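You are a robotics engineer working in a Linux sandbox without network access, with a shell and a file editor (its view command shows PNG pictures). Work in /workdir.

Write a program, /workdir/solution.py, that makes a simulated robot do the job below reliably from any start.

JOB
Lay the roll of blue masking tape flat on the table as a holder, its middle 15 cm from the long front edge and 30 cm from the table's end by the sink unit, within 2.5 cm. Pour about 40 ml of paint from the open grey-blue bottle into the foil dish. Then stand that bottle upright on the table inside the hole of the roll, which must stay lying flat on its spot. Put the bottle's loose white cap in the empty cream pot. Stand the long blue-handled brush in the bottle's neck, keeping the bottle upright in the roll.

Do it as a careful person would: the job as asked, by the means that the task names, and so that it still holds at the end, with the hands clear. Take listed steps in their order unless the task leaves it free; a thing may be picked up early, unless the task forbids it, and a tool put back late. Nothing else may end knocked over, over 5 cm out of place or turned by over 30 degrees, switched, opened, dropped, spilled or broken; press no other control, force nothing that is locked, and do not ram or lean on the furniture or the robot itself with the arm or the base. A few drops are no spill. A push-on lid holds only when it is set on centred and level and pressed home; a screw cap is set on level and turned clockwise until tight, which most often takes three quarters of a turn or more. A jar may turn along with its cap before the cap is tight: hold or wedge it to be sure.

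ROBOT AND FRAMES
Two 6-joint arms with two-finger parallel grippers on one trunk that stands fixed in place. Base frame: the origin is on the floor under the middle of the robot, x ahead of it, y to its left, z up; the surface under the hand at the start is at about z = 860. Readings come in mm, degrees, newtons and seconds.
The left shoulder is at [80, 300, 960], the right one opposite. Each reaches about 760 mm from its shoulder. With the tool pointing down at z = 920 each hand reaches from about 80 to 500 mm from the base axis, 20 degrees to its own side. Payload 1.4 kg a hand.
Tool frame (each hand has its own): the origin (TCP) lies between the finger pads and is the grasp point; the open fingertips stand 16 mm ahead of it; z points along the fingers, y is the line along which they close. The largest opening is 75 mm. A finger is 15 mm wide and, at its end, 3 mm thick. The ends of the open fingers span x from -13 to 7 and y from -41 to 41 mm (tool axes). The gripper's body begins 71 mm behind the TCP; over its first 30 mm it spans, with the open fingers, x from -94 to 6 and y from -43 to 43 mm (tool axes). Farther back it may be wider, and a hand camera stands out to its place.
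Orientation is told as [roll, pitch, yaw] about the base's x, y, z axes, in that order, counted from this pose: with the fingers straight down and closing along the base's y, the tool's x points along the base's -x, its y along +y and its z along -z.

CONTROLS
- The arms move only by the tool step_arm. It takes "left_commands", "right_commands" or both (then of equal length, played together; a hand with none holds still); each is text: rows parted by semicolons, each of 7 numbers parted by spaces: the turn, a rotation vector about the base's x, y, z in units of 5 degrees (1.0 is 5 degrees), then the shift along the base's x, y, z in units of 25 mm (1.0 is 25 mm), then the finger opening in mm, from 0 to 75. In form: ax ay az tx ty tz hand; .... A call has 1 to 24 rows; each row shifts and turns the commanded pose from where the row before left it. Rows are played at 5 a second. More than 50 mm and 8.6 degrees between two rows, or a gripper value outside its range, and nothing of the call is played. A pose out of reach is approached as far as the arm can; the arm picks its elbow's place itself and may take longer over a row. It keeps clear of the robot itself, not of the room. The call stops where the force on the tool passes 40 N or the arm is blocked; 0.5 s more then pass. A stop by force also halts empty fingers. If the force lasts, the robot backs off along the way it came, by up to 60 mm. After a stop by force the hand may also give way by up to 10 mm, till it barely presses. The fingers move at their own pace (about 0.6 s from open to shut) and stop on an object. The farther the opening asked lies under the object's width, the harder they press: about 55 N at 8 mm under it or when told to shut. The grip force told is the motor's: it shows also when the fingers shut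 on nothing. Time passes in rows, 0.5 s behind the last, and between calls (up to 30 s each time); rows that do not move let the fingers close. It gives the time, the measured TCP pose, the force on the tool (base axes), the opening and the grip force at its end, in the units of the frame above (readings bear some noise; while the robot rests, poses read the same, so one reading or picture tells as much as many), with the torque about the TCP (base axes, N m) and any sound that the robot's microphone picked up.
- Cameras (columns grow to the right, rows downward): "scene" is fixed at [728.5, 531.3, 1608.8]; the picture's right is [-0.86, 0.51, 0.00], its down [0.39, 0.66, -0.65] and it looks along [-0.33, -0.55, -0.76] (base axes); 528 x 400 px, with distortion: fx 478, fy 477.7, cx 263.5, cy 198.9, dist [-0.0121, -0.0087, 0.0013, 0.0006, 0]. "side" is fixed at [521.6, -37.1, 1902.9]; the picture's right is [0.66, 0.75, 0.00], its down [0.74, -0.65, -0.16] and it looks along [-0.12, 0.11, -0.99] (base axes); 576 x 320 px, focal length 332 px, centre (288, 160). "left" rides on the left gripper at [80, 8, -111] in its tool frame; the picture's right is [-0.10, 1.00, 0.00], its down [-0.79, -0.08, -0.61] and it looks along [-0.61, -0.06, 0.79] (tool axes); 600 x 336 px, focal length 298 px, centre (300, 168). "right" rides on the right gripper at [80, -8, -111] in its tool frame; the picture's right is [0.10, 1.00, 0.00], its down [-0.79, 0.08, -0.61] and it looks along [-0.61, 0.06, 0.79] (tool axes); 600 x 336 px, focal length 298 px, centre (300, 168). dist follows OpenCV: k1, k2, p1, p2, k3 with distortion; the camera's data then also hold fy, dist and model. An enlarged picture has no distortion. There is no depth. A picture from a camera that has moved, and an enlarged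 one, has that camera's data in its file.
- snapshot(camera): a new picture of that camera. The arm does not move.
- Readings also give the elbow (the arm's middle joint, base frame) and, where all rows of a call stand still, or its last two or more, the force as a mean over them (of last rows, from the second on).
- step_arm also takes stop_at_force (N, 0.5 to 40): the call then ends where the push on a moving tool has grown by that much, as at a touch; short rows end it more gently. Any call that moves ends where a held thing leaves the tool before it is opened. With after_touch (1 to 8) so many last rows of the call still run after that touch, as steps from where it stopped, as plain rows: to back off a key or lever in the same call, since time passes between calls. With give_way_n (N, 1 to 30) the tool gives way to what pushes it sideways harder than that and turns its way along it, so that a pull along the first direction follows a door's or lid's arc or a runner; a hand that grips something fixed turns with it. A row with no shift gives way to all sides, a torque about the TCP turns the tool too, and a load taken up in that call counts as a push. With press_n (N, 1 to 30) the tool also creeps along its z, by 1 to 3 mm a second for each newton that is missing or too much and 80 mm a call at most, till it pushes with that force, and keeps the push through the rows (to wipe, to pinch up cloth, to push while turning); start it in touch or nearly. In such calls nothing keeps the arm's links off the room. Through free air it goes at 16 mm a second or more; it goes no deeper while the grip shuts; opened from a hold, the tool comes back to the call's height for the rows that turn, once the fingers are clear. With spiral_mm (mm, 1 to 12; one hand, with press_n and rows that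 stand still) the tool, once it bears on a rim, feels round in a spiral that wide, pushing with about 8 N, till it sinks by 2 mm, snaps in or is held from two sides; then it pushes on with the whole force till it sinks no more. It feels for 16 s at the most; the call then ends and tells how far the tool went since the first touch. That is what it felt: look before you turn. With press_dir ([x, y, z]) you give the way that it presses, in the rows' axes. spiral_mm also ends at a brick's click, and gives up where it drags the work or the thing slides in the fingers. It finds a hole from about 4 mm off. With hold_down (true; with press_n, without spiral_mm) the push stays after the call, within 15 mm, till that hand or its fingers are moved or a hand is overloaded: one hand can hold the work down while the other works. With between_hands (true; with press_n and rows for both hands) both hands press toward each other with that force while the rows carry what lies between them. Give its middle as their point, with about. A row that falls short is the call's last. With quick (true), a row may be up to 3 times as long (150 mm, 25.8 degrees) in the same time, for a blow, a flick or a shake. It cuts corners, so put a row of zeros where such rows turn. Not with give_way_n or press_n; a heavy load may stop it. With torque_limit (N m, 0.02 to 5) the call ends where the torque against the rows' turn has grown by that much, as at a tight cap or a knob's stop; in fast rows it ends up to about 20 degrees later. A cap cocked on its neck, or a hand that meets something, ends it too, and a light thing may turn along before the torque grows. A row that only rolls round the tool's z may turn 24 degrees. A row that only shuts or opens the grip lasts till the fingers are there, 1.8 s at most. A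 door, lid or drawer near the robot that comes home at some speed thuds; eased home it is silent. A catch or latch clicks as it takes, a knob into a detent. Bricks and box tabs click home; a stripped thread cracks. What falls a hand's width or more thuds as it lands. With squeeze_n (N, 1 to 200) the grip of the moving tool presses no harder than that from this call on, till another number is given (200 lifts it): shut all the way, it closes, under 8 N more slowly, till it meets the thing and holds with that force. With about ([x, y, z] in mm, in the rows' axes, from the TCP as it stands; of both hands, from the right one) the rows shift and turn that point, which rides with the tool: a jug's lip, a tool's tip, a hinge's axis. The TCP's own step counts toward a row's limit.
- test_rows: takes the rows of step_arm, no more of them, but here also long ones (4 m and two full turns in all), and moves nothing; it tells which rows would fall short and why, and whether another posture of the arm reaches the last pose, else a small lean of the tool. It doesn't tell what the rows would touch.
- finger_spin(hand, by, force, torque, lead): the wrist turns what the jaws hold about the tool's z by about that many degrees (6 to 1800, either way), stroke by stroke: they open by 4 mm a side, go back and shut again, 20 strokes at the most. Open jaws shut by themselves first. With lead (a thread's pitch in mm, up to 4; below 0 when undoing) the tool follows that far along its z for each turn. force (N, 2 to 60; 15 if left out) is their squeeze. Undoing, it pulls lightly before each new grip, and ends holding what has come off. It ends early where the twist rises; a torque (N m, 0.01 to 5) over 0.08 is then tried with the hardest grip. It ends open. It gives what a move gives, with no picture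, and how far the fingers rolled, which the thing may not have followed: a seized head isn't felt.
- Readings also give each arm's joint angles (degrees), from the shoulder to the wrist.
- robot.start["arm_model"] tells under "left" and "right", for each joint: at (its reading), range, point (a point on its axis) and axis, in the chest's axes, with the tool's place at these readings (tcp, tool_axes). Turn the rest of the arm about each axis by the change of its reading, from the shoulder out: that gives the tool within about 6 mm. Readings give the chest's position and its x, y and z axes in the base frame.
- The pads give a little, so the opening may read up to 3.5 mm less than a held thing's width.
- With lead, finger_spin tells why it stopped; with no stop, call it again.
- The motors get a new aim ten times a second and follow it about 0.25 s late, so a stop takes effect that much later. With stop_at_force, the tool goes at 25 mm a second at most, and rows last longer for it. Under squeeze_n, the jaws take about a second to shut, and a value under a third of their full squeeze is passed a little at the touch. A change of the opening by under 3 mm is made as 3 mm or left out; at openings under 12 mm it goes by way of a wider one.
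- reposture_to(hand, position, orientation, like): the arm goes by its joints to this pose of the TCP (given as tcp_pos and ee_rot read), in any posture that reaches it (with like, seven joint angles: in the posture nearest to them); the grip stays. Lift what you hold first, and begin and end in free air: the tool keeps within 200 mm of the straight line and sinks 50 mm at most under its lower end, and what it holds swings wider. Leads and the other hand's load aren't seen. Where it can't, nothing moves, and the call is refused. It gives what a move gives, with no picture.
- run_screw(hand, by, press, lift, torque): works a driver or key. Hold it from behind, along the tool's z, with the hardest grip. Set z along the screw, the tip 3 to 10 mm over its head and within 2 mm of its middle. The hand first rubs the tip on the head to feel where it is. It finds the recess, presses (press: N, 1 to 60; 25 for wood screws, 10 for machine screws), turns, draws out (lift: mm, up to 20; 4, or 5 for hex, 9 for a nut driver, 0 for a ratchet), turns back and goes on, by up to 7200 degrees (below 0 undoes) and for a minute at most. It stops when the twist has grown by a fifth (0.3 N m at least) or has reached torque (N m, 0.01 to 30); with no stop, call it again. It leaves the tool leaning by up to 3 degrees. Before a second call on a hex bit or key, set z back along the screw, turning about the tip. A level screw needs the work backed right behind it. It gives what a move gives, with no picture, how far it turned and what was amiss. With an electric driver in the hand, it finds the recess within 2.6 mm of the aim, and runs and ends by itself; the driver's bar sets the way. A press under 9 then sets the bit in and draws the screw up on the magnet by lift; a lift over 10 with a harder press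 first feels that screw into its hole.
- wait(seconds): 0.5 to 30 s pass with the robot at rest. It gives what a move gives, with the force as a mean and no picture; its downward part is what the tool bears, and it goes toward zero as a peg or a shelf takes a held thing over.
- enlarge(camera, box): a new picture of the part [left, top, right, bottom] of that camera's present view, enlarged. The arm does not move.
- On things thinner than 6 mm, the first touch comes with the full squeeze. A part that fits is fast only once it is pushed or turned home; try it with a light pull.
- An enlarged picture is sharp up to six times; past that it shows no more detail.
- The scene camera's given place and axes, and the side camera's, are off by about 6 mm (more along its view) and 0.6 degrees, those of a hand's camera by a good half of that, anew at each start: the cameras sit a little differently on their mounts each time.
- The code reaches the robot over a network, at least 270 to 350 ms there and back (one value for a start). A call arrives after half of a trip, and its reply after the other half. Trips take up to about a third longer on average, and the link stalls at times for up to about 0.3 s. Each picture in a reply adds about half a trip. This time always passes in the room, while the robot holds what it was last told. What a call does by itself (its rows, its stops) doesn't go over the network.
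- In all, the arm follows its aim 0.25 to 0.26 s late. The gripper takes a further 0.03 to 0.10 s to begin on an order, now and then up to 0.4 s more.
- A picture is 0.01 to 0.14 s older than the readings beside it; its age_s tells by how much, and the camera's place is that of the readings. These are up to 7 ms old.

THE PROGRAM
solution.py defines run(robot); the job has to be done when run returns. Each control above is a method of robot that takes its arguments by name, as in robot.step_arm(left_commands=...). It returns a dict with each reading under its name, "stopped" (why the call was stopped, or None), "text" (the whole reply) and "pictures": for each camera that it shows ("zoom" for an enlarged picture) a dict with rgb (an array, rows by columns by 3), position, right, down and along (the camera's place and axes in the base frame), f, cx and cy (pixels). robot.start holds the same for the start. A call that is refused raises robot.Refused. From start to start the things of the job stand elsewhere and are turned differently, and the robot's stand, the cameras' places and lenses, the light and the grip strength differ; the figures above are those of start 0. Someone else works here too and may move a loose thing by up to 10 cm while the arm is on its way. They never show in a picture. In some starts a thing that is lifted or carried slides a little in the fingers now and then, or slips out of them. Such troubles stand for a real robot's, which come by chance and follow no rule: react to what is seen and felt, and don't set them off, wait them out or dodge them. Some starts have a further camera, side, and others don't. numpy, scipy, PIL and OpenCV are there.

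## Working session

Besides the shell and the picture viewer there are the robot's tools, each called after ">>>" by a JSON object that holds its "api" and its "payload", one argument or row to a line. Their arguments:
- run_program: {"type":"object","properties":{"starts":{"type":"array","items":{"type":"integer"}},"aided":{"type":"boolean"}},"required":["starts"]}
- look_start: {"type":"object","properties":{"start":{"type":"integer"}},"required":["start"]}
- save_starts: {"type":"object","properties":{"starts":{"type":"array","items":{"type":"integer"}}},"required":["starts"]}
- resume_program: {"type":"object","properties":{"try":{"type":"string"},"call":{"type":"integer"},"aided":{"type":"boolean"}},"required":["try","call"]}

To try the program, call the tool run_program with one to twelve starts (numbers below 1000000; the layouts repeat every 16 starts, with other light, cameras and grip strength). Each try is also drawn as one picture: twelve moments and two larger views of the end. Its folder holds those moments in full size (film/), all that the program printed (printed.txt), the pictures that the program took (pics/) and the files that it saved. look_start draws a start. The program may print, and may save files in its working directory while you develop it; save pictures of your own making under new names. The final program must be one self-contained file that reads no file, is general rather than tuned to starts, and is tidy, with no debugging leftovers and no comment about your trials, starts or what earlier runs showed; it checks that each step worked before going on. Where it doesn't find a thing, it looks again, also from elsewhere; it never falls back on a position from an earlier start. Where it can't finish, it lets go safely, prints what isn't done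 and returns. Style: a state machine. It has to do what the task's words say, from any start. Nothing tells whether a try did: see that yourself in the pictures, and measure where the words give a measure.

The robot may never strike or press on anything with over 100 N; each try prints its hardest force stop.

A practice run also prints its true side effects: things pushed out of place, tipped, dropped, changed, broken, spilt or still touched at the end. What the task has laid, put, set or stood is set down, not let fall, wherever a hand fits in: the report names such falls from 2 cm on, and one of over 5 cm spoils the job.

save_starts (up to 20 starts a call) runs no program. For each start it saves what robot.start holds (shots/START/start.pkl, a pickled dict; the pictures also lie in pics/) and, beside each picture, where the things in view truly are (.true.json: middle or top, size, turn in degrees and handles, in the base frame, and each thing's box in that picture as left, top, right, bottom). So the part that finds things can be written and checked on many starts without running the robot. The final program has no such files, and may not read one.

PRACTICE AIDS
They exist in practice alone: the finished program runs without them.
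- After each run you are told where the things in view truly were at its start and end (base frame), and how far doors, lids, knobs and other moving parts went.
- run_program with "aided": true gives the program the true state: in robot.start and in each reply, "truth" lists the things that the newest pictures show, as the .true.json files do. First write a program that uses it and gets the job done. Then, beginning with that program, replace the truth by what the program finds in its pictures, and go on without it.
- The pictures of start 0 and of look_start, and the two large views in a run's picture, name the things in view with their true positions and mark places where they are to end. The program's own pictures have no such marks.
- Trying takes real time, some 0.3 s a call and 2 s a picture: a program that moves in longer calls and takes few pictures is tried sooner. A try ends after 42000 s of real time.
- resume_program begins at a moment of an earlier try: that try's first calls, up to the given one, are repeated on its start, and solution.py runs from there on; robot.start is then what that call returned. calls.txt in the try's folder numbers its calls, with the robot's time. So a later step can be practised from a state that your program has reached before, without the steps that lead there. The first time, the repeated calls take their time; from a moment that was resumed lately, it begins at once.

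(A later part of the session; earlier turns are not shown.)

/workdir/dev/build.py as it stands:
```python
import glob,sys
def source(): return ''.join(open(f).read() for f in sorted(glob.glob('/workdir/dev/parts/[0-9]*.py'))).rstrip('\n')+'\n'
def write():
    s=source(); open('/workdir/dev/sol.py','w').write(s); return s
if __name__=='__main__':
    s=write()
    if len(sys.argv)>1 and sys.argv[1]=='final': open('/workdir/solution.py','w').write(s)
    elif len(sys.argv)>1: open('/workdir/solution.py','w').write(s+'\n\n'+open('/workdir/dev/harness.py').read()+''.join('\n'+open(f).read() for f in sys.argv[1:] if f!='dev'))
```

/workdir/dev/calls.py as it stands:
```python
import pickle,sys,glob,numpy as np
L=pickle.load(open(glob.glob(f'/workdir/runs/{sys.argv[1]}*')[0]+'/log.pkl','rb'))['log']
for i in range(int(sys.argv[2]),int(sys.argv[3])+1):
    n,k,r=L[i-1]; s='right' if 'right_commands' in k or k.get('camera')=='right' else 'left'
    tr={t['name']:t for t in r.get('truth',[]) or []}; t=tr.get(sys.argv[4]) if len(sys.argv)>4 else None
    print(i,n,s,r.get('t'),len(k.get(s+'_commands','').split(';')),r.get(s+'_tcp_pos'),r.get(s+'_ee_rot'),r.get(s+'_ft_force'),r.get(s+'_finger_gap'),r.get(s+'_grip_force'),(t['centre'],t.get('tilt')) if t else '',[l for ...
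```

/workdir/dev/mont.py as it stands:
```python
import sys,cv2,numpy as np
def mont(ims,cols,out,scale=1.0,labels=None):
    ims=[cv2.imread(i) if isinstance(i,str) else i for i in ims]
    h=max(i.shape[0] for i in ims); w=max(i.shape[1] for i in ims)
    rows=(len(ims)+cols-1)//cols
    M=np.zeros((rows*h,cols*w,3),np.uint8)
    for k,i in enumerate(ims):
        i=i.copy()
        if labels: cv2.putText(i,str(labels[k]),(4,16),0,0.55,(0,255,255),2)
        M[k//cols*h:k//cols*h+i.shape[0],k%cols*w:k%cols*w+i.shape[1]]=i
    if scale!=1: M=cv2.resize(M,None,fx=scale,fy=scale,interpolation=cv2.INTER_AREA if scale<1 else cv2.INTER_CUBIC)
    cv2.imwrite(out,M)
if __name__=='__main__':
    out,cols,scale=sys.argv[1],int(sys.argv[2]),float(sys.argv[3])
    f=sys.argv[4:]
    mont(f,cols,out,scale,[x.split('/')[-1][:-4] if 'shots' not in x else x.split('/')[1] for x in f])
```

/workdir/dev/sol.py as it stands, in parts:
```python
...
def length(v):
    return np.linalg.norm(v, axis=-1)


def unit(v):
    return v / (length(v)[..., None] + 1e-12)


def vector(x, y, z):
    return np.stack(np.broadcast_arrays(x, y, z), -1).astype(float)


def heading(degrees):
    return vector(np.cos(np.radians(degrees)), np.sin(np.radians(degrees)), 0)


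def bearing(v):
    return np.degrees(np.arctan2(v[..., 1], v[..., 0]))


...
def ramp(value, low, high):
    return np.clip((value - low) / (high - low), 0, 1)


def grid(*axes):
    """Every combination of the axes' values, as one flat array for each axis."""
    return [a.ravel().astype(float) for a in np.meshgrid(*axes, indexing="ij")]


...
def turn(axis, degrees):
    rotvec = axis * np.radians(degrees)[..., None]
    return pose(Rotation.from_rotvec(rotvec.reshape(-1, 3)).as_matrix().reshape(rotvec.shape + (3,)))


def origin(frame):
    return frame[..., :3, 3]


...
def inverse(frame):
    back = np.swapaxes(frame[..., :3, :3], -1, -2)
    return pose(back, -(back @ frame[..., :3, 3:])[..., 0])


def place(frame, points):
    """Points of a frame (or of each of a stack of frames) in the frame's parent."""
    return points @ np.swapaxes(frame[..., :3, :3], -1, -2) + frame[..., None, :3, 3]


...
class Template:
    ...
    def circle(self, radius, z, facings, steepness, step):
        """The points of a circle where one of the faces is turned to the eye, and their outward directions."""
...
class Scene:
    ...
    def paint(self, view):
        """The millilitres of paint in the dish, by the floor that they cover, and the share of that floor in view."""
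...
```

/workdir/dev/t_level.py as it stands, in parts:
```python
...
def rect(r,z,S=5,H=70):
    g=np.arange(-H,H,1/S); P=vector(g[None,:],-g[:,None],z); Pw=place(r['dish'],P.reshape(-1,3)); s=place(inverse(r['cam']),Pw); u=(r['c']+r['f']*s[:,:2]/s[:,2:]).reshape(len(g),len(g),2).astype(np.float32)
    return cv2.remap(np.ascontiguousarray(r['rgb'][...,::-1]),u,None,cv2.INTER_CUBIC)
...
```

```bash
cd /workdir/dev; python calls.py 018_start168 60 92 "paint bottle" | cut -c1-200; grep -n "fit p.* bottle" ../runs/018_start168/out.txt | sed -n 1,22p | cut -c1-170
```

```text
60 step_arm right 155.4 16 [495.6, -107.9, 967.0] [10.0, -69.4, 8.3] [-0.5, -0.8, 2.1] 74.7 0.0 ([573.0, -81.0, 933.0], 0) []
61 snapshot right None 1 None None None None None ([573.0, -81.0, 933.0], 0) []
62 step_arm right 158.5 8 [545.9, -89.7, 953.5] [13.2, -70.1, 5.1] [-4.1, -1.5, 0.6] 74.7 0.0 ([573.0, -81.0, 933.0], 0) []
63 step_arm right 161.7 12 [544.4, -88.5, 950.4] [12.5, -69.9, 5.9] [-0.1, 0.6, 0.5] 74.7 0.0 ([573.0, -81.0, 933.0], 0) []
64 step_arm right 165.0 12 [546.3, -87.7, 953.6] [13.2, -70.3, 5.4] [0.0, -0.8, 0.3] 74.7 0.0 ([573.0, -81.0, 933.0], 0) []
65 snapshot right None 1 None None None None None ([573.0, -81.0, 933.0], 0) []
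66 step_arm right 167.7 6 [569.9, -81.4, 947.1] [13.6, -70.6, 4.7] [-3.5, -0.6, 0.4] 74.7 0.1 ([573.0, -81.0, 933.0], 0) []
67 step_arm right 169.7 6 [572.9, -80.0, 943.3] [13.3, -70.2, 5.0] [-3.8, -0.6, 0.3] 74.7 0.1 ([573.0, -81.0, 933.0], 0) []
68 step_arm right 172.5 4 [572.9, -79.7, 942.2] [12.8, -69.9, 5.4] [-3.8, -2.3, 1.0] 49.0 30.1 ([573.0, -81.0, 933.0], 0) []
69 step_arm right 175.6 11 [573.9, -79.7, 944.2] [13.1, -70.1, 5.2] [-3.8, -0.6, -2.1] 49.0 29.8 ([574.0, -81.0, 934.0], 0) []
70 step_arm right 177.9 7 [579.3, -75.7, 989.8] [17.3, -73.3, 1.5] [-0.2, -0.3, -0.4] 44.0 25.4 ([574.0, -80.0, 933.0], 1) []
71 step_arm right 179.6 4 [579.2, -75.5, 989.8] [17.2, -73.3, 1.5] [1.5, -1.0, 0.0] 44.0 25.4 ([574.0, -80.0, 933.0], 1) []
72 step_arm left 183.5 15 [449.2, 200.8, 1098.8] [18.5, -26.6, -67.4] [0.3, 0.1, 1.0] 0.0 26.6 ([574.0, -80.0, 933.0], 1) []
73 step_arm left 187.3 15 [530.6, 30.0, 1115.7] [42.3, -14.9, -125.2] [-6.0, 3.4, -3.8] 0.0 26.4 ([574.0, -80.0, 933.0], 1) []
74 enlarge left None 1 None None None None None ([574.0, -80.0, 933.0], 1) []
75 step_arm left 191.8 15 [445.2, 202.7, 1091.5] [17.0, -25.7, -66.3] [3.7, -2.0, 3.2] 0.0 26.9 ([574.0, -80.0, 933.0], 1) []
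76 step_arm left 195.6 15 [314.1, 297.4, 1074.9] [1.0, -18.4, -7.8] [2.8, -0.7, 2.4] 0.0 26.1 ([574.0, -80.0, 933.0], 1) []
77 step_arm right 197.5 5 [581.5, -90.9, 992.3] [31.5, -69.1, -13.3] [1.2, 0.6, -2.9] 43.7 28.2 ([574.0, -88.0, 935.0], 6) []
78 step_arm right 200.7 12 [579.5, -91.1, 992.1] [31.2, -68.8, -12.7] [2.1, 1.2, 0.1] 43.7 27.2 ([573.0, -89.0, 935.0], 7) []
79 step_arm left 205.2 18 [448.5, 206.7, 1056.5] [26.6, -23.9, -83.7] [-3.1, 0.8, -0.1] 0.0 26.6 ([573.0, -89.0, 935.0], 7) []
80 step_arm left 209.7 18 [517.9, 35.7, 1078.4] [52.1, 5.9, -147.5] [-2.9, 1.8, -0.6] 0.0 26.5 ([573.0, -89.0, 935.0], 7) []
81 enlarge left None 1 None None None None None ([573.0, -89.0, 935.0], 7) []
82 step_arm right 211.8 4 [576.8, -87.4, 992.6] [24.4, -66.4, -6.0] [-5.0, -3.6, -1.2] 43.4 26.3 ([571.0, -88.0, 935.0], 6) []
83 step_arm right 213.9 6 [581.1, -85.5, 991.4] [27.4, -68.6, -8.7] [1.1, -0.6, 2.5] 43.4 25.8 ([574.0, -87.0, 935.0], 5) []
84 step_arm right 217.1 12 [583.4, -86.6, 991.5] [28.5, -69.4, -10.1] [0.8, -0.5, 0.8] 43.4 28.7 ([575.0, -86.0, 935.0], 4) []
85 step_arm right 220.4 12 [582.6, -86.7, 991.4] [27.7, -68.7, -9.2] [-0.8, -0.4, 1.4] 43.1 28.7 ([575.0, -86.0, 935.0], 4) []
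86 step_arm right 223.6 12 [583.2, -87.0, 991.3] [28.5, -69.0, -10.3] [0.7, 1.0, 1.8] 43.1 27.8 ([575.0, -86.0, 935.0], 4) []
87 step_arm right 226.8 12 [583.4, -86.7, 991.0] [27.6, -68.5, -9.3] [0.5, 0.3, 2.6] 43.1 28.1 ([575.0, -86.0, 935.0], 4) []
88 step_arm right 228.5 4 [585.6, -85.6, 989.8] [31.2, -70.4, -12.7] [-0.2, -0.6, 6.5] 43.1 27.8 ([577.0, -86.0, 935.0], 4) []
89 step_arm right 230.5 6 [587.5, -85.0, 989.5] [32.7, -71.1, -14.1] [0.0, 0.0, 6.8] 43.1 27.5 ([578.0, -85.0, 935.0], 5) []
90 step_arm right 231.9 3 [587.5, -85.0, 989.5] [32.7, -71.1, -14.1] [-0.2, 0.6, 7.3] 43.1 27.7 ([578.0, -85.0, 935.0], 5) []
91 step_arm right 235.0 11 [587.5, -84.4, 990.9] [34.0, -71.6, -15.2] [-0.6, -0.5, 2.9] 43.1 27.1 ([578.0, -85.0, 935.0], 5) []
92 step_arm right 237.1 6 [576.8, -88.7, 994.2] [25.8, -66.9, -7.4] [0.6, 0.2, -4.0] 42.8 25.5 ([571.0, -88.0, 935.0], 6) []
19:      fit p9 l bottle  ok  q=0.56 c=0.65 o=0.49 sh=0.83 m=8.3 d=577 [568.4 -74.5 932.5] ('err', array([-4.6,  6.5, -0.5]))
23:      fit p10 r bottle  ok  q=0.71 c=0.78 o=0.64 sh=1.00 m=2.3 d=500 [568.4 -74.6 932.7] ('err', array([-4.6,  6.4, -0.3]))
31:      fit p11 l bottle  ok  q=0.60 c=0.67 o=0.53 sh=1.00 m=2.2 d=338 [568.3 -74.4 932.7] ('err', array([-4.7,  6.6, -0.3]))
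39:      fit p12 l bottle  ok  q=0.58 c=0.61 o=0.54 sh=0.69 m=3.3 d=307 [568.  -74.1 932.9] ('err', array([-5. ,  6.9, -0.1]))
56:      fit p15 l bottle  ok  q=0.55 c=0.60 o=0.51 sh=0.84 m=1.6 d=275 [567.5 -74.4 933. ] ('err', array([-5.5,  6.6, -0. ]))
65:      fit p16 l bottle  ok  q=0.53 c=0.63 o=0.44 sh=1.00 m=1.8 d=580 [567.6 -74.5 932.9] ('err', array([-5.4,  6.5, -0.1]))
70:      fit p17 r bottle  ok  q=0.71 c=0.80 o=0.64 sh=1.00 m=1.5 d=500 [567.5 -74.3 933. ] ('err', array([-5.5,  6.7, -0. ]))
77:      fit p18 r bottle  ok  q=0.70 c=0.78 o=0.63 sh=0.69 m=1.5 d=214 [567.6 -74.4 932.8] ('err', array([-5.4,  6.6, -0.2]))
84:      fit p19 r bottle  ok  q=0.66 c=0.71 o=0.61 sh=0.70 m=2.6 d=161 [567.8 -74.2 932.8] ('err', array([-5.2,  6.8, -0.2]))
95:      fit p20 l bottle  BAD q=0.00 c=-0.01 o=0.24 sh=0.65 m=10.2 d=304 [574.7 -69.7 980.2] ('err', array([ 0.7, 10.3, 47.2]))
96:      fit p20 l bottle  ok  q=0.38 c=0.37 o=0.39 sh=0.88 m=20.6 d=304 [567.2 -61.9 958.1] ('err', array([-6.8, 18.1, 25.1]))
103:      fit p21 l bottle  ok  q=0.43 c=0.40 o=0.46 sh=0.90 m=16.1 d=299 [565.7 -77.  955.1] ('err', array([-7.3, 12. , 20.1]))
110:      fit p22 l bottle  ok  q=0.34 c=0.31 o=0.36 sh=0.89 m=9.6 d=298 [560.  -74.7 955.4] ('err', array([-11. ,  13.3,  20.4]))
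117:      fit p23 l bottle  ok  q=0.42 c=0.40 o=0.43 sh=0.85 m=21.0 d=300 [559.5 -77.7 952.9] ('err', array([-13.5,  12.3,  17.9]))
124:      fit p24 l bottle  ok  q=0.44 c=0.44 o=0.44 sh=0.86 m=21.0 d=301 [564.4 -74.9 951.2] ('err', array([-11.6,  14.1,  16.2]))
131:      fit p25 l bottle  ok  q=0.44 c=0.46 o=0.43 sh=0.88 m=20.8 d=300 [559.7 -79.4 950.7] ('err', array([-13.3,  10.6,  15.7]))
137:      fit p26 l bottle  ok  q=0.55 c=0.70 o=0.43 sh=0.89 m=15.4 d=301 [557.4 -77.6 954.6] ('err', array([-11.6,  13.4,  19.6]))
144:      fit p27 l bottle  ok  q=0.49 c=0.56 o=0.43 sh=0.96 m=7.7 d=303 [562.7 -76.9 954.8] ('err', array([-11.3,  12.1,  18.8]))
151:      fit p28 l bottle  BAD q=0.48 c=0.55 o=0.41 sh=0.95 m=33.7 d=303 [564.2 -75.8 957.2] ('err', array([-6.8, 13.2, 18.2]))
152:      fit p28 l bottle  ok  q=0.50 c=0.57 o=0.43 sh=0.95 m=6.2 d=303 [566.5 -74.9 956.8] ('err', array([-4.5, 14.1, 17.8]))
159:      fit p29 l bottle  ok  q=0.53 c=0.68 o=0.41 sh=0.95 m=5.2 d=302 [561.8 -76.5 959.6] ('err', array([-9.2, 11.5, 14.6]))
```

View /workdir/runs/018_start168/crops0.jpg

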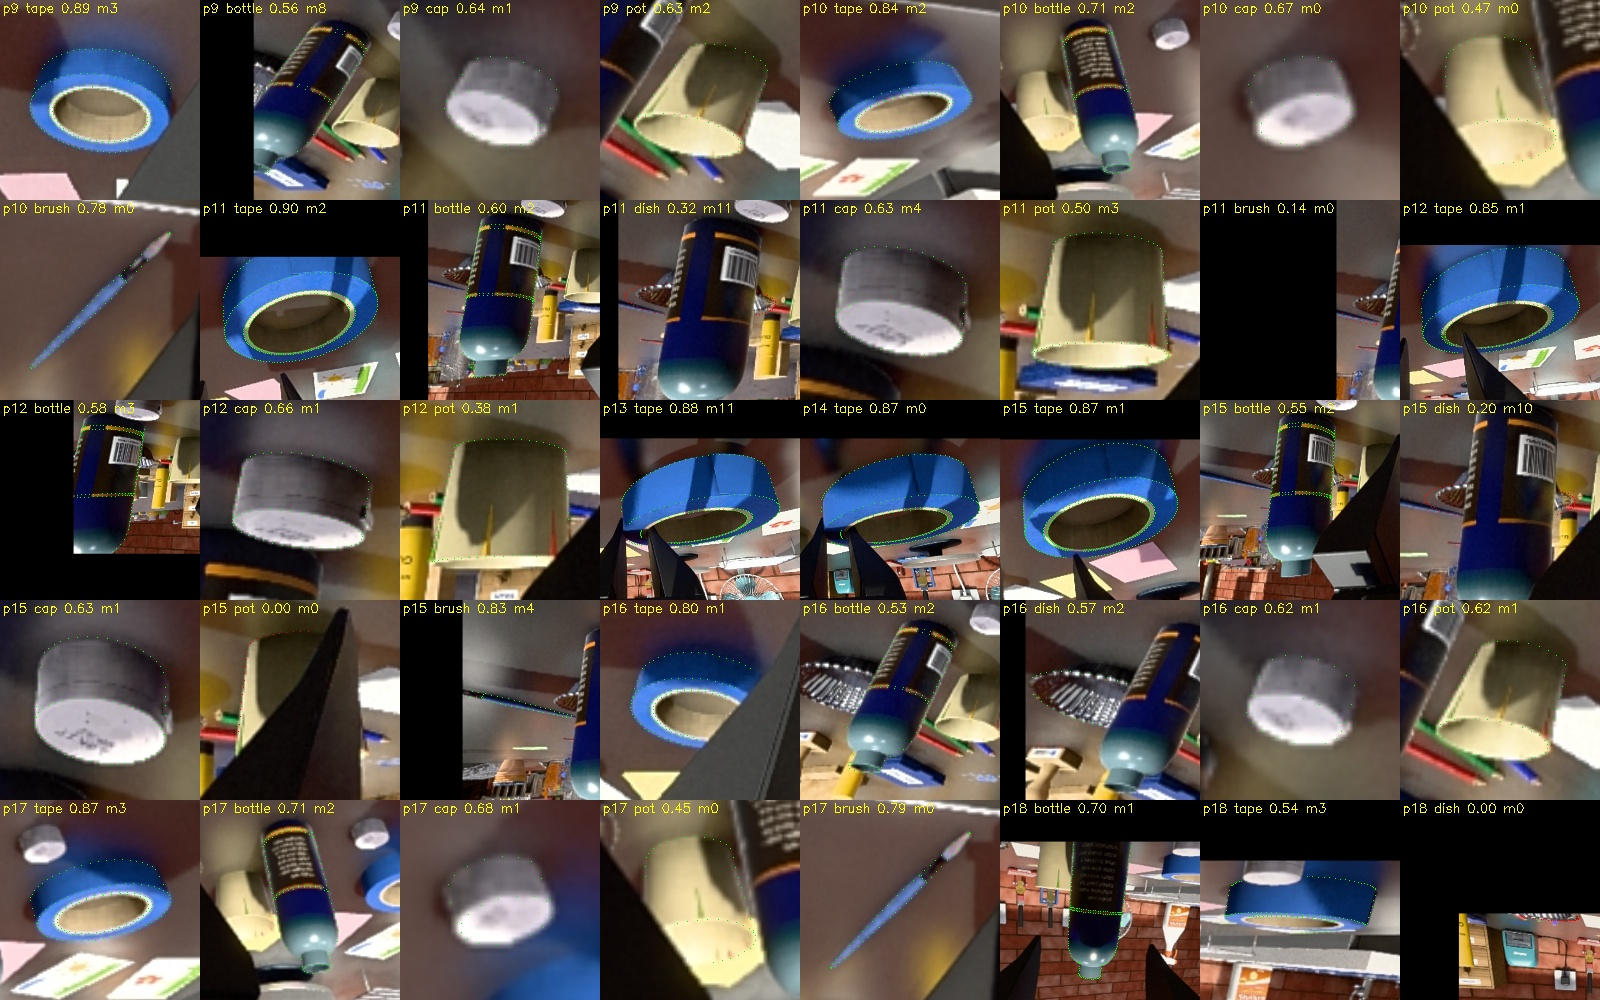

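```bash
cd /workdir/dev; sed -n 40,80p parts/50_vision.py; cat t_level.py; for s in 160 162 164 166; do echo == $s; grep "paint t" ../runs/018_start$s/out.txt | awk '{printf "%s/%s/%s ", substr($3,7), substr($4,4), substr($5,7)}' | cut -c1-700; echo; done
```

```text
        disc = cv2.getStructuringElement(cv2.MORPH_ELLIPSE, (5, 5))
        return blur(cv2.erode(cv2.morphologyEx(ramp(busy, 0.15, 0.6), cv2.MORPH_CLOSE, disc), disc), 0.8)

    @cached_property
    def outlines(self):
        return edge_directions(self.lab)

    @cached_property
    def grain_outlines(self):
        return edge_directions(40 * self.grain)

    @cached_property
    def cues(self):
        """How much each pixel looks BLUE, NAVY, CREAM, PALE, TEAL, ORANGE, like PAINT and like the foil's GRAIN."""
        r, g, b = np.moveaxis(blur(self.rgb, 0.6), 2, 0)
        most, least = np.maximum(np.maximum(r, g), b), np.minimum(np.minimum(r, g), b)
        yellow = (g - b - np.abs(r - g) / 2) / (most + 20)
        warmth = np.log((r + 12) / (b + 12))
        blueness = (b - (r + g) / 2) / (b + 20)
        return np.dstack([
            ramp(blueness, 0.1, 0.28),
            ramp((b - g) / (b + 20), 0.42, 0.55),
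            ramp(yellow, 0.0, 0.1) * ramp(yellow, 0.6, 0.45),
            ramp(np.sqrt(least), 6, 14) * ramp((most - least) / (most + 20), 0.4, 0.25),
            ramp((np.minimum(g, b) - r) / (most + 12), 0.02, 0.14),
            ramp(warmth - blur(warmth, 3), 0.05, 0.3) * ramp(warmth, 0.1, 0.5),
            ramp(blueness, 0.25, 0.45),
            self.grain,
        ]) * self.free

    def read(self, image, pixels):
        """Interpolates a map of this layer at pixels of the full picture."""
        flat = ((pixels.reshape(-1, 2) + 0.5) * self.scale - 0.5).astype(np.float32)
        rows = np.resize(flat, (len(flat) // 1024 + 1, 1024, 2))
        values = cv2.remap(image, rows, None, cv2.INTER_LINEAR, borderMode=cv2.BORDER_REPLICATE)
        return values.reshape((-1,) + image.shape[2:])[:len(flat)].reshape(pixels.shape[:-1] + image.shape[2:])

    def colour(self, pixels, cues):
        index = np.clip((pixels + 0.5) * self.scale, 0, np.array(self.rgb.shape[1::-1]) - 1).astype(int)
        return self.cues[index[..., 1], index[..., 0], cues]

from dbg import *
def rect(r,z,S=5,H=70):
    g=np.arange(-H,H,1/S); P=vector(g[None,:],-g[:,None],z); Pw=place(r['dish'],P.reshape(-1,3)); s=place(inverse(r['cam']),Pw); u=(r['c']+r['f']*s[:,:2]/s[:,2:]).reshape(len(g),len(g),2).astype(np.float32)
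    return cv2.remap(np.ascontiguousarray(r['rgb'][...,::-1]),u,None,cv2.INTER_CUBIC)
from scipy.optimize import least_squares
def circ(im,c0,r0,angs,S=5,H=70,w=3.5):
    lab=cv2.GaussianBlur(cv2.cvtColor(im,cv2.COLOR_BGR2Lab).astype(np.float32),(0,0),1.5); c=np.array(c0,float); r=r0
    for it in range(4):
        rs=r+np.arange(-w,w,.1)/(1+it*.4); pts=[]
        for a in angs:
            P=c+rs[:,None]*heading(a)[:2]; u=np.c_[(P[:,0]+H)*S,(H-P[:,1])*S].astype(np.float32)
            v=cv2.remap(lab,u[None],None,cv2.INTER_LINEAR)[0]; d=np.linalg.norm(v[4:]-v[:-4],axis=1); pts.append(P[2+d.argmax()])
        pts=np.array(pts); f=least_squares(lambda p:np.linalg.norm(pts-p[:2],axis=1)-p[2],[*c,r],loss='cauchy',f_scale=.3); c,r=f.x[:2],f.x[2]
    return c,r,pts
def drawc(im,c,r,col,pts=None,S=5,H=70):
    for a in range(0,360,6): p=c+r*heading(a)[:2]; cv2.circle(im,(int((p[0]+H)*S),int((H-p[1])*S)),1,col,-1)
if __name__=='__main__':
  ims=[]
  for run,tags in (('012_start5',('60','up1','up3')),('016_start3',('up_b','up0','up2'))):
    R=pickle.load(open(f'/workdir/runs/{run}/rec.pkl','rb')); D={r['tag']:r for r in R if r['k']=='d'}
    for i,tag in enumerate(tags):
        r=D[tag]; z=0.5 if i==0 else 7; im=rect(r,z); eye=origin(inverse(r['dish'])@r['cam']); az=bearing(-eye)
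        c,rad,pts=circ(im,[0,0],41.5 if i==0 else 46,az+np.arange(-125,126,3.))
        print(run,tag,'eye',eye.round(),'c',c,'r',round(rad,2),'along',round(c@heading(az)[:2],2),'tan',round(length(eye[:2])/eye[2],3))
        im=(255*(im/255.)**.7).astype(np.uint8); drawc(im,c,rad,(0,255,0)); cv2.putText(im,tag,(2,14),0,.6,(0,255,255),1); ims.append(cv2.resize(im,(600,600)))
  cv2.imwrite('m1.png',np.vstack([np.hstack(ims[:3]),np.hstack(ims[3:])]))
== 160
44.4/0.0/0.96 44.9/0.0/0.96 50.2/0.0/0.96 54.3/0.0/0.96 58.0/0.0/0.96 60.4/0.0/0.96 63.5/0.0/0.96 65.3/0.0/0.96 67.5/0.0/0.96 68.8/0.0/0.96 70.7/0.0/0.96 72.0/0.0/0.96 73.3/0.0/0.96 75.0/0.0/0.96 76.4/0.0/0.96 78.1/0.0/0.96 79.4/0.0/0.96 80.8/0.0/0.96 82.3/0.0/0.96 84.0/0.0/0.96 85.6/0.0/0.96 87.2/0.0/0.96 88.7/16.5/0.96 87.8/37.8/0.96 45.4/41.4/0.96 

== 162
44.5/0.0/0.85 44.7/0.0/0.85 49.8/0.0/0.85 53.6/0.0/0.85 57.5/0.0/0.85 60.6/0.0/0.85 63.0/0.0/0.86 65.2/0.0/0.86 66.9/0.0/0.86 68.7/0.0/0.86 69.9/0.0/0.86 71.7/0.0/0.85 73.5/0.0/0.86 74.6/0.0/0.85 76.3/0.0/0.85 77.7/0.0/0.85 79.0/0.0/0.85 80.9/0.0/0.86 82.2/0.0/0.86 83.8/0.0/0.86 85.0/0.0/0.86 87.0/13.7/0.86 85.9/31.5/0.86 44.9/35.8/0.86 81.8/36.4/0.86 82.6/36.3/0.86 83.8/36.3/0.86 84.9/36.4/0.86 86.1/36.3/0.86 87.0/36.3/0.86 88.0/35.9/0.86 89.0/36.4/0.86 90.0/36.3/0.86 91.0/38.6/0.86 45.5/36.1/0.86 

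== 164
44.7/0.0/0.96 44.9/0.0/0.96 49.9/0.0/0.96 53.8/0.0/0.96 57.5/0.0/0.96 60.7/0.0/0.96 63.1/0.0/0.96 65.5/0.0/0.96 67.4/0.0/0.96 68.8/0.0/0.96 70.2/0.0/0.96 71.8/0.0/0.96 73.2/0.0/0.96 74.9/0.0/0.96 76.3/0.0/0.96 77.7/0.0/0.96 79.1/0.0/0.96 80.9/0.0/0.96 82.5/0.0/0.96 83.9/0.0/0.96 85.6/6.0/0.96 84.7/17.6/0.96 84.2/22.6/0.96 83.8/25.6/0.96 84.3/28.6/0.96 84.4/30.2/0.96 84.9/31.7/0.96 85.8/36.1/0.96 45.1/39.6/0.96 

== 166
44.6/0.0/0.73 44.6/0.0/0.73 49.9/0.0/0.73 54.0/0.0/0.73 57.8/0.0/0.73 60.5/0.0/0.73 63.3/0.0/0.73 65.5/0.0/0.73 67.3/0.0/0.73 68.8/0.0/0.73 70.1/0.0/0.73 71.9/0.0/0.73 73.2/0.0/0.73 74.9/0.0/0.73 76.1/0.0/0.73 77.8/0.0/0.73 79.2/0.0/0.73 80.7/0.0/0.73 82.2/0.6/0.73 83.7/6.7/0.73 82.9/11.6/0.73 83.0/13.7/0.73 84.1/15.4/0.73 84.4/18.2/0.73 85.0/20.7/0.73 85.0/24.5/0.73 85.0/26.8/0.73 85.7/28.6/0.73 86.4/28.5/0.73 87.7/28.7/0.73 88.6/29.2/0.73 89.5/29.2/0.73 90.8/29.2/0.73 91.9/29.6/0.73 92.9/29.5/0.73 94.2/29.6/0.73 95.2/30.2/0.73 95.9/30.1/0.73 97.1/30.1/0.73 98.5/30.1/0.73 99.4/29.8/0.73 100.4/29.4/0.73 101.8/29.2/0.73 102.8/29.4/0.73 103.7/29.1/0.73 104.6/28.9/0.73 105.6/28.7/0.73 47.0/34.8
```

```bash
cd /workdir/dev; cat > t_paint.py <<'E'
from t_level import *
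import sys
def load(run):
    R=pickle.load(open(f'/workdir/runs/{run}/paint.pkl','rb'))
    for r in R: r['rgb']=cv2.imdecode(r['jpg'],1)
    return R
if __name__=='__main__':
    run=sys.argv[1]; idx=[int(a) for a in sys.argv[2:]]; R=load(run); ims=[]
    for i in idx:
        r=R[i]; im=rect(r,5,S=2.5); eye=origin(inverse(r['dish'])@r['cam'])
        b,g,rr=np.moveaxis(im.astype(float),2,0); bl=(b-(rr+g)/2)/(b+20)
        m=cv2.applyColorMap((np.clip(bl,0,.8)*318).astype(np.uint8),cv2.COLORMAP_JET)
        im=(255*(im/255.)**.7).astype(np.uint8)
        for x in (im,m): cv2.circle(x,(175,175),110,(0,255,0),1)
        cv2.putText(im,f"{i} t={r['t']:.1f} {r['ang']:.0f}d {r['ml']:.1f}ml el{np.degrees(np.arcsin(unit(eye)[2])):.0f} d{length(eye):.0f}",(2,14),0,.5,(0,255,255),1); ims.append(np.vstack([im,m]))
    cv2.imwrite('m1.png',np.hstack(ims))
E
python t_paint.py 018_start166 17 23 26 28 36
```

```text
(no output)
```

View /workdir/dev/m1.png

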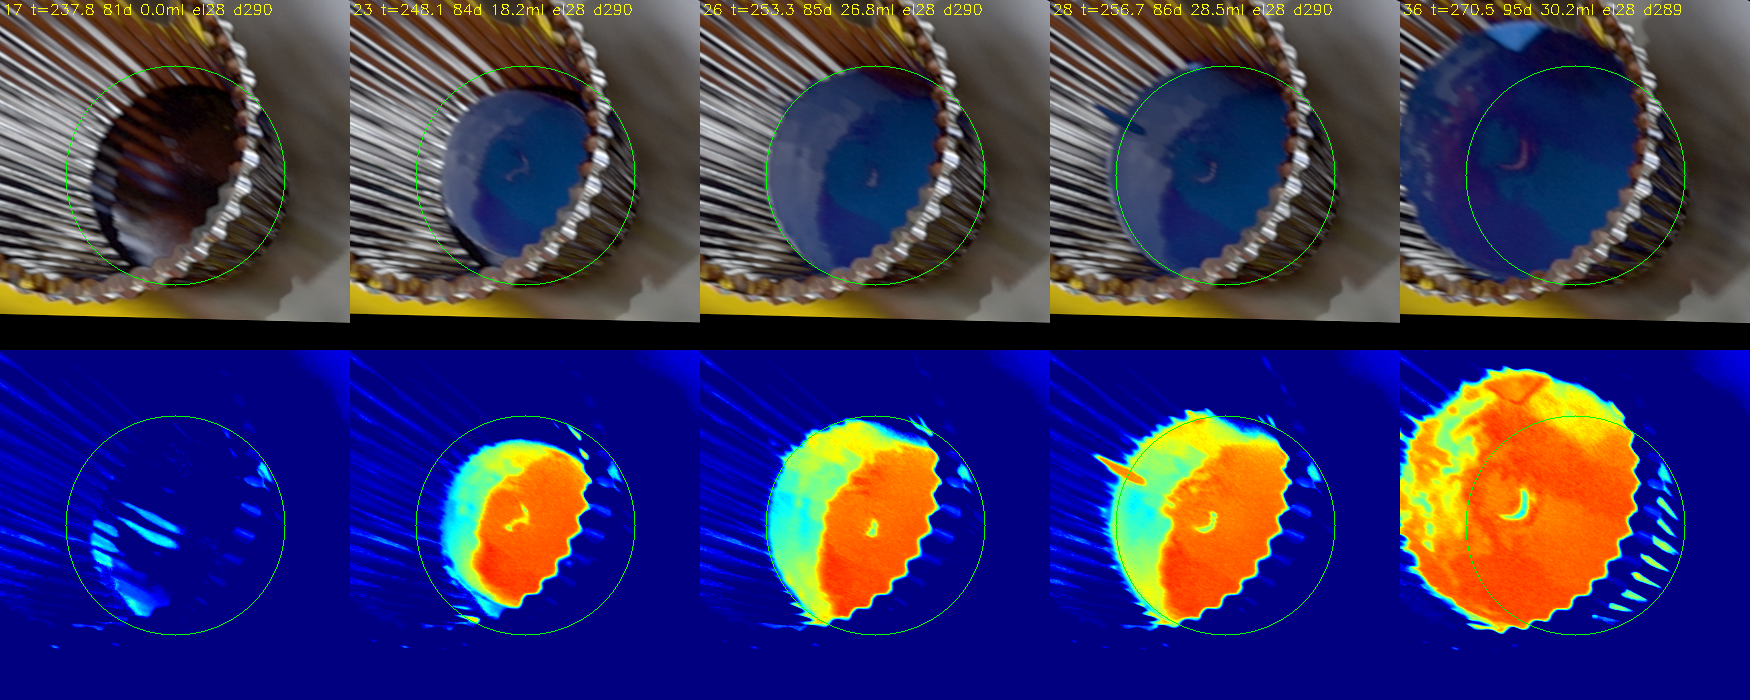

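```bash
cd /workdir/dev; grep -n "dish" parts/40_things.py | head; cat dbg.py | head -20; cat > t_paint2.py <<'E'
from t_paint import *
FLOOR,FLARE,DEPTH=42.0,0.75,6.8
G=vector(*grid(np.arange(-56,56.1,1.5),np.arange(-56,56.1,1.5)),24.0)
def est(r,lo=.15,hi=.3,margin=9,dbg=False):
    rim=G[length(G[:,:2])<60-margin]; eye=origin(inverse(r['dish'])@r['cam'])
    s=place(inverse(r['cam'])@r['dish'],rim); u=r['c']+r['f']*s[:,:2]/s[:,2:]
    im=cv2.GaussianBlur(r['rgb'].astype(np.float32),(0,0),.6); rr,g,b=np.moveaxis(im,2,0); cue=ramp((b-(rr+g)/2)/(b+20),lo,hi)
    ok=(u>=0).all(1)&(u[:,0]<im.shape[1]-1)&(u[:,1]<im.shape[0]-1); rim=rim[ok]; ui=np.round(u[ok]).astype(int); votes=cue[ui[:,1],ui[:,0]]-.5
    def at(z): return (rim+(rim-eye)*((24-z)/(eye[2]-24)))[:,:2]
    levels=np.arange(DEPTH,23,.2)
    lv=np.array([length(at(z))<FLOOR+FLARE*z for z in levels])
    vol=np.pi/3/FLARE*((FLOOR+FLARE*levels)**3-FLOOR**3)/1000
    pts=at(.75*DEPTH); on=length(pts)<44; cs=np.array(grid(np.arange(-21,22,3),np.arange(-21,22,3))).T
    d=cdist(cs,pts[on]); order=np.argsort(d,1); sums=np.cumsum(votes[on][order],1); i,j=np.unravel_index(sums.argmax(),sums.shape); R=d[i,order[i,j]]
    F=np.array(grid(np.arange(-44,44.1,1.),np.arange(-44,44.1,1.))).T; F=F[length(F)<44]
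    mound=(length(F-cs[i])<R).sum()*DEPTH/1000*(sums.max()>0); sl=lv@votes
    return (vol[sl.argmax()] if sl.max()>sums.max() else mound),mound,vol[sl.argmax()],sl.max()-sums.max(),cs[i],R,on.sum()*2.25
if __name__=='__main__':
  for run in ('017_start3','017_start5','018_start160','018_start162','018_start164','018_start166'):
    R=load(run)[:50]; eye=origin(inverse(R[0]['dish'])@R[0]['cam']); print(run,'el',np.degrees(np.arcsin(unit(eye)[2])).round(),length(eye).round())
    print(' '.join(f"{r['ang']:.0f}:{r['ml']:.0f}/{est(r)[0]:.1f}" for r in R))
E
python t_paint2.py
```

```text
80:    "dish": Shape(
import sys; sys.path.insert(0,'/workdir/dev')
import build; build.write()
from sol import *
import pickle,glob,time
from mont import mont
np.set_printoptions(precision=2,suppress=True,linewidth=200)
NAMES={'tape':'masking tape','bottle':'paint bottle','dish':'foil dish','cap':'paint bottle cap','pot':'mixing pot','brush':'art brush'}
def draw(im,fit,col=(0,255,0),k=1,spots=False):
    v=fit.view; t=fit.template
    for u,s in zip(v.project(place(fit.now,t.points)),fit.edge_shown):
        if s and np.abs(u).max()<3000: cv2.circle(im,tuple(int(round((a+.5)*k-.5)) for a in u),0 if k<3 else 1,col,-1)
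    if spots:
      for u,s,w in zip(v.project(place(fit.now,t.spots)),fit.spot_shown,t.weights):
        if s: cv2.circle(im,tuple(int(round((a+.5)*k-.5)) for a in u),1,(0,255,255) if w>0 else (255,0,255),-1)
def bgr(v,k=1): return cv2.resize(np.ascontiguousarray(v.rgb[...,::-1]),None,fx=k,fy=k,interpolation=cv2.INTER_CUBIC)
def crop(fit,label='',size=250,gain=1.0):
    v=fit.view; u=v.project(place(fit.now,fit.template.points)); c=(u.min(0)+u.max(0))/2; h=np.ptp(u,axis=0).max()*.6+8; k=size/2/h
    M=np.array([[k,0,size/2-k*c[0]],[0,k,size/2-k*c[1]]]); im=cv2.warpAffine(bgr(v),M,(size,size),flags=cv2.INTER_CUBIC)
    im=(255*(im/255.)**gain).astype(np.uint8)
    for p,s in zip(u,fit.edge_shown):
017_start3 el 45.0 353.0
1:0/0.0 45:0/0.5 50:0/0.1 54:0/0.3 57:0/0.3 60:0/0.3 63:0/0.3 64:0/0.3 66:0/0.4 67:0/0.2 69:0/0.5 70:0/0.7 72:0/0.7 74:0/0.6 75:0/0.6 76:0/0.4 78:0/0.4 80:0/0.4 81:0/0.7 83:2/1.9 83:8/8.9 82:14/13.6 82:15/15.7 83:16/16.3 83:19/19.6 84:22/21.7 84:26/24.3 84:27/29.4 85:31/32.9 85:35/38.5 60:37/40.3
017_start5 el 20.0 348.0
1:0/0.0 1:0/0.0 45:0/0.0 50:0/0.0 54:0/0.0 57:0/0.0 60:0/0.0 62:0/0.0 65:0/0.0 66:0/0.0 68:0/0.0 69:0/0.0 71:0/0.0 72:0/0.1 73:0/0.0 75:0/0.0 76:0/0.0 78:0/0.1 79:0/0.0 81:0/0.0 82:0/0.0 84:0/0.0 85:9/9.7 84:20/22.5 84:27/30.2 83:30/35.0 83:32/42.4 84:33/42.4 84:35/42.4 85:36/42.4 86:37/42.4 60:41/46.7
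018_start160 el 53.0 291.0
44:0/0.0 45:0/0.2 50:0/0.3 54:0/0.3 58:0/0.3 60:0/0.3 64:0/1.5 65:0/2.1 67:0/2.9 69:0/4.0 71:0/4.9 72:0/4.7 73:0/6.3 75:0/5.3 76:0/5.1 78:0/5.3 79:0/4.9 81:0/5.8 82:0/6.0 84:0/5.9 86:0/4.6 87:0/6.0 89:16/16.6 88:38/40.8 45:41/43.8
018_start162 el 38.0 290.0
45:0/0.7 45:0/0.8 50:0/0.7 54:0/0.8 58:0/0.7 61:0/0.8 63:0/0.1 65:0/0.7 67:0/0.3 69:0/0.1 70:0/0.8 72:0/0.4 73:0/0.7 75:0/0.8 76:0/0.6 78:0/0.8 79:0/0.5 81:0/0.8 82:0/0.8 84:0/0.8 85:0/0.8 87:14/15.2 86:32/37.1 45:36/42.4 82:36/42.4 83:36/42.4 84:36/42.4 85:36/42.4 86:36/42.4 87:36/42.4 88:36/42.4 89:36/45.3 90:36/52.4 91:39/61.3 46:36/69.0
018_start164 el 46.0 357.0
45:0/0.1 45:0/0.1 50:0/0.0 54:0/0.0 57:0/0.0 61:0/0.0 63:0/0.0 66:0/0.0 67:0/0.0 69:0/0.0 70:0/0.0 72:0/0.0 73:0/0.0 75:0/0.1 76:0/0.1 78:0/0.0 79:0/0.0 81:0/0.0 83:0/0.0 84:0/0.0 86:6/6.0 85:18/17.8 84:23/22.6 84:26/26.9 84:29/29.4 84:30/30.6 85:32/35.1 86:36/38.9 45:40/42.4
018_start166 el 28.0 291.0
45:0/0.1 45:0/0.1 50:0/0.5 54:0/0.2 58:0/0.3 60:0/0.6 63:0/0.6 65:0/0.2 67:0/0.3 69:0/0.3 70:0/0.6 72:0/0.3 73:0/0.1 75:0/0.1 76:0/0.1 78:0/0.1 79:0/0.1 81:0/0.1 82:1/0.9 84:7/7.1 83:12/14.5 83:14/16.2 84:15/19.8 84:18/23.8 85:21/28.5 85:25/36.0 85:27/38.9 86:29/39.3 86:29/39.8 88:29/42.4 89:29/46.7 89:29/52.4 91:29/59.8 92:30/69.0 93:30/78.5 94:30/85.1 95:30/93.4 96:30/100.3 97:30/111.0 99:30/120.1 99:30/125.7 100:29/133.3 102:29/141.1 103:29/143.1 104:29/151.1 105:29/159.2 106:29/169.7 47:35/169.7 103:30/169.7 104:36/169.7
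```

```bash
cd /workdir/dev; cat > t_paint3.py <<'E'
from t_paint import *
def edge(r,n=11):
    """apparent level at far wall & sides from blue edge"""
    eye=origin(inverse(r['dish'])@r['cam']); az=bearing(-eye)
    im=cv2.GaussianBlur(r['rgb'].astype(np.float32),(0,0),.6); rr,g,b=np.moveaxis(im,2,0); cue=ramp((b-(rr+g)/2)/(b+20),.1,.25).astype(np.float32)
    out=[]
    for a0 in (-75,-35,0,35,75):
        hs=np.arange(-6,23,.1); A=az+a0+np.arange(-15,16,1.)
        P=(42+.75*np.maximum(hs,0)+np.minimum(hs,0)*2)[:,None,None]*heading(A)[None]+np.maximum(hs,0)[:,None,None]*Z+.0
        s=place(inverse(r['cam'])@r['dish'],P.reshape(-1,3)); u=(r['c']+r['f']*s[:,:2]/s[:,2:]).reshape(len(hs),-1,2).astype(np.float32)
        v=cv2.remap(cue,u,None,cv2.INTER_LINEAR).mean(1); out.append(hs[np.cumsum(v-.5).argmax()])
    return np.array(out)
for run,a in (('017_start3',26),('017_start5',23),('018_start160',22),('018_start162',21),('018_start164',24),('018_start166',23)):
    R=load(run)[a:a+16]; print(run)
    for r in R: print(f"  t={r['t']:.1f} {r['ang']:.1f}",edge(r))
E
python t_paint3.py
```

```text
017_start3
  t=334.4 83.9 [ 4.9 -1.5 -2.7 -4.2 -5.2]
  t=336.3 83.9 [ 4.8 -0.6 -1.6 -3.2  7. ]
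  t=338.3 84.7 [ 4.9  0.3 -0.8 -1.8  7.1]
  t=340.2 84.7 [4.9 3.  0.3 0.3 7.3]
  t=346.2 59.9 [5.  4.8 3.1 2.5 7.6]
017_start5
  t=299.0 84.4 [ 8.1 -1.3  4.7  5.4 10.4]
  t=301.0 83.6 [ 7.6  4.9  4.6  5.6 11.3]
  t=302.8 82.6 [ 7.4  5.3  4.9  5.8 11.6]
  t=304.6 83.0 [ 7.2  5.4  5.   5.8 11.6]
  t=306.4 83.5 [ 6.9  5.4  4.9  5.8 11.5]
  t=308.2 84.3 [ 8.2  5.4  5.5  6.1 11.6]
  t=310.0 84.6 [ 8.2  5.4  5.8  6.2 11.8]
  t=311.8 85.6 [ 7.2  5.8  6.   6.5 12.1]
  t=317.7 60.4 [12.5  6.8  7.1  7.1 12.2]
018_start160
  t=352.9 88.7 [-0.7 -3.  -6.  -6.   8.6]
  t=354.8 87.8 [ 8.6  4.6  4.   4.7 10.2]
  t=361.9 45.4 [ 9.8  6.7  6.7  6.7 11.8]
018_start162
  t=259.4 87.0 [-6.  -4.5 -0.5  0.3 -6. ]
  t=261.2 85.9 [-1.8  4.4  4.4  3.3  5.6]
  t=268.2 44.9 [4.3 5.9 5.8 5.7 6.6]
  t=273.9 81.8 [1.7 6.1 5.8 5.9 6.5]
  t=275.8 82.6 [3.6 6.  5.7 5.8 6.4]
  t=277.7 83.8 [1.6 6.  5.7 5.9 6. ]
  t=279.6 84.9 [1.7 5.9 5.7 5.8 6. ]
  t=281.5 86.1 [1.2 5.8 5.7 5.9 6.4]
  t=283.4 87.0 [1.1 5.8 5.8 5.9 6.2]
  t=285.3 88.0 [0.8 6.2 5.6 5.7 6.6]
  t=287.2 89.0 [1.3 6.9 7.3 7.5 7.4]
  t=289.0 90.0 [6.  8.3 8.4 8.4 8. ]
  t=290.9 91.0 [ 6.8  9.2 10.   9.6  8.5]
  t=298.0 45.5 [ 9.  10.5 10.5 10.3  9.6]
018_start164
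  t=269.1 84.3 [-0.8  3.6  0.9 -0.7  7.1]
  t=270.9 84.4 [-0.6  4.1  1.4 -0.1  7. ]
  t=272.6 84.9 [ 2.9  3.8  1.8 -0.   7.4]
  t=274.4 85.8 [1.8 4.6 3.3 3.  7.7]
  t=281.3 45.1 [8.5 5.9 4.9 4.7 8. ]
018_start166
  t=248.1 84.4 [-2.4  0.5  0.9  0.3 -1.3]
  t=249.8 85.0 [-1.2  2.4  2.1  1.2 -0.8]
  t=251.6 85.0 [0.3 3.7 3.9 2.9 3.7]
  t=253.3 85.0 [-0.4  4.2  4.4  4.   4.5]
  t=255.0 85.7 [0.1 5.3 5.3 5.1 5.4]
  t=256.7 86.4 [0.9 5.5 5.8 5.5 5.5]
  t=258.4 87.7 [2.4 6.4 6.5 6.4 6.2]
  t=260.2 88.6 [4.1 7.7 7.6 7.7 7.5]
  t=261.9 89.5 [4.5 8.2 8.7 8.6 8. ]
  t=263.6 90.8 [ 6.2  9.3 10.  10.   9.1]
  t=265.3 91.9 [ 6.5 10.3 10.9 10.7 10. ]
  t=267.0 92.9 [ 8.1 11.7 12.  11.8 10.8]
  t=268.8 94.2 [ 9.2 12.4 12.9 12.8 11.6]
  t=270.5 95.2 [10.  13.5 14.  14.  12.7]
  t=272.2 95.9 [10.5 14.5 14.5 14.5 13.6]
  t=274.4 97.1 [10.7 15.5 15.7 15.5 14.3]
```

```bash
cd /workdir/dev; cat > t_paint4.py <<'E'
from t_paint import *
ims=[]
for run,i in (('018_start162',20),('018_start162',21),('018_start162',22),('018_start162',28),('018_start162',34),('018_start164',23),('018_start164',28),('017_start3',30)):
    r=load(run)[i]; eye=origin(inverse(r['dish'])@r['cam']); r['dish']=r['dish']@turn(Z,bearing(eye)+90); eye=origin(inverse(r['dish'])@r['cam'])
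    S=4; im=rect(r,5,S=S,H=56); im=(255*(im/255.)**.6).astype(np.uint8)
    def pl(P,col):
        P=P+(P-eye)*((P[:,2:]-5)/(eye[2]-P[:,2:]))
        for p in P: cv2.circle(im,(int((p[0]+56)*S),int((56-p[1])*S)),1,col,-1)
    A=np.arange(60,121,6.)
    for h,col in ((3,(0,0,255)),(5,(0,255,255)),(7,(0,255,0))):
        pl(57*heading(A)+(2*h-24)*Z,col); pl((42+.75*h)*heading(A)+h*Z,col)
    cv2.putText(im,f"{run[4:]} {i} {r['ang']:.0f}d el{np.degrees(np.arcsin(unit(eye)[2])):.0f}",(2,14),0,.5,(0,255,255),1); ims.append(im)
cv2.imwrite('m1.png',np.vstack([np.hstack(ims[:4]),np.hstack(ims[4:])]))
E
python t_paint4.py
```

```text
(no output)
```

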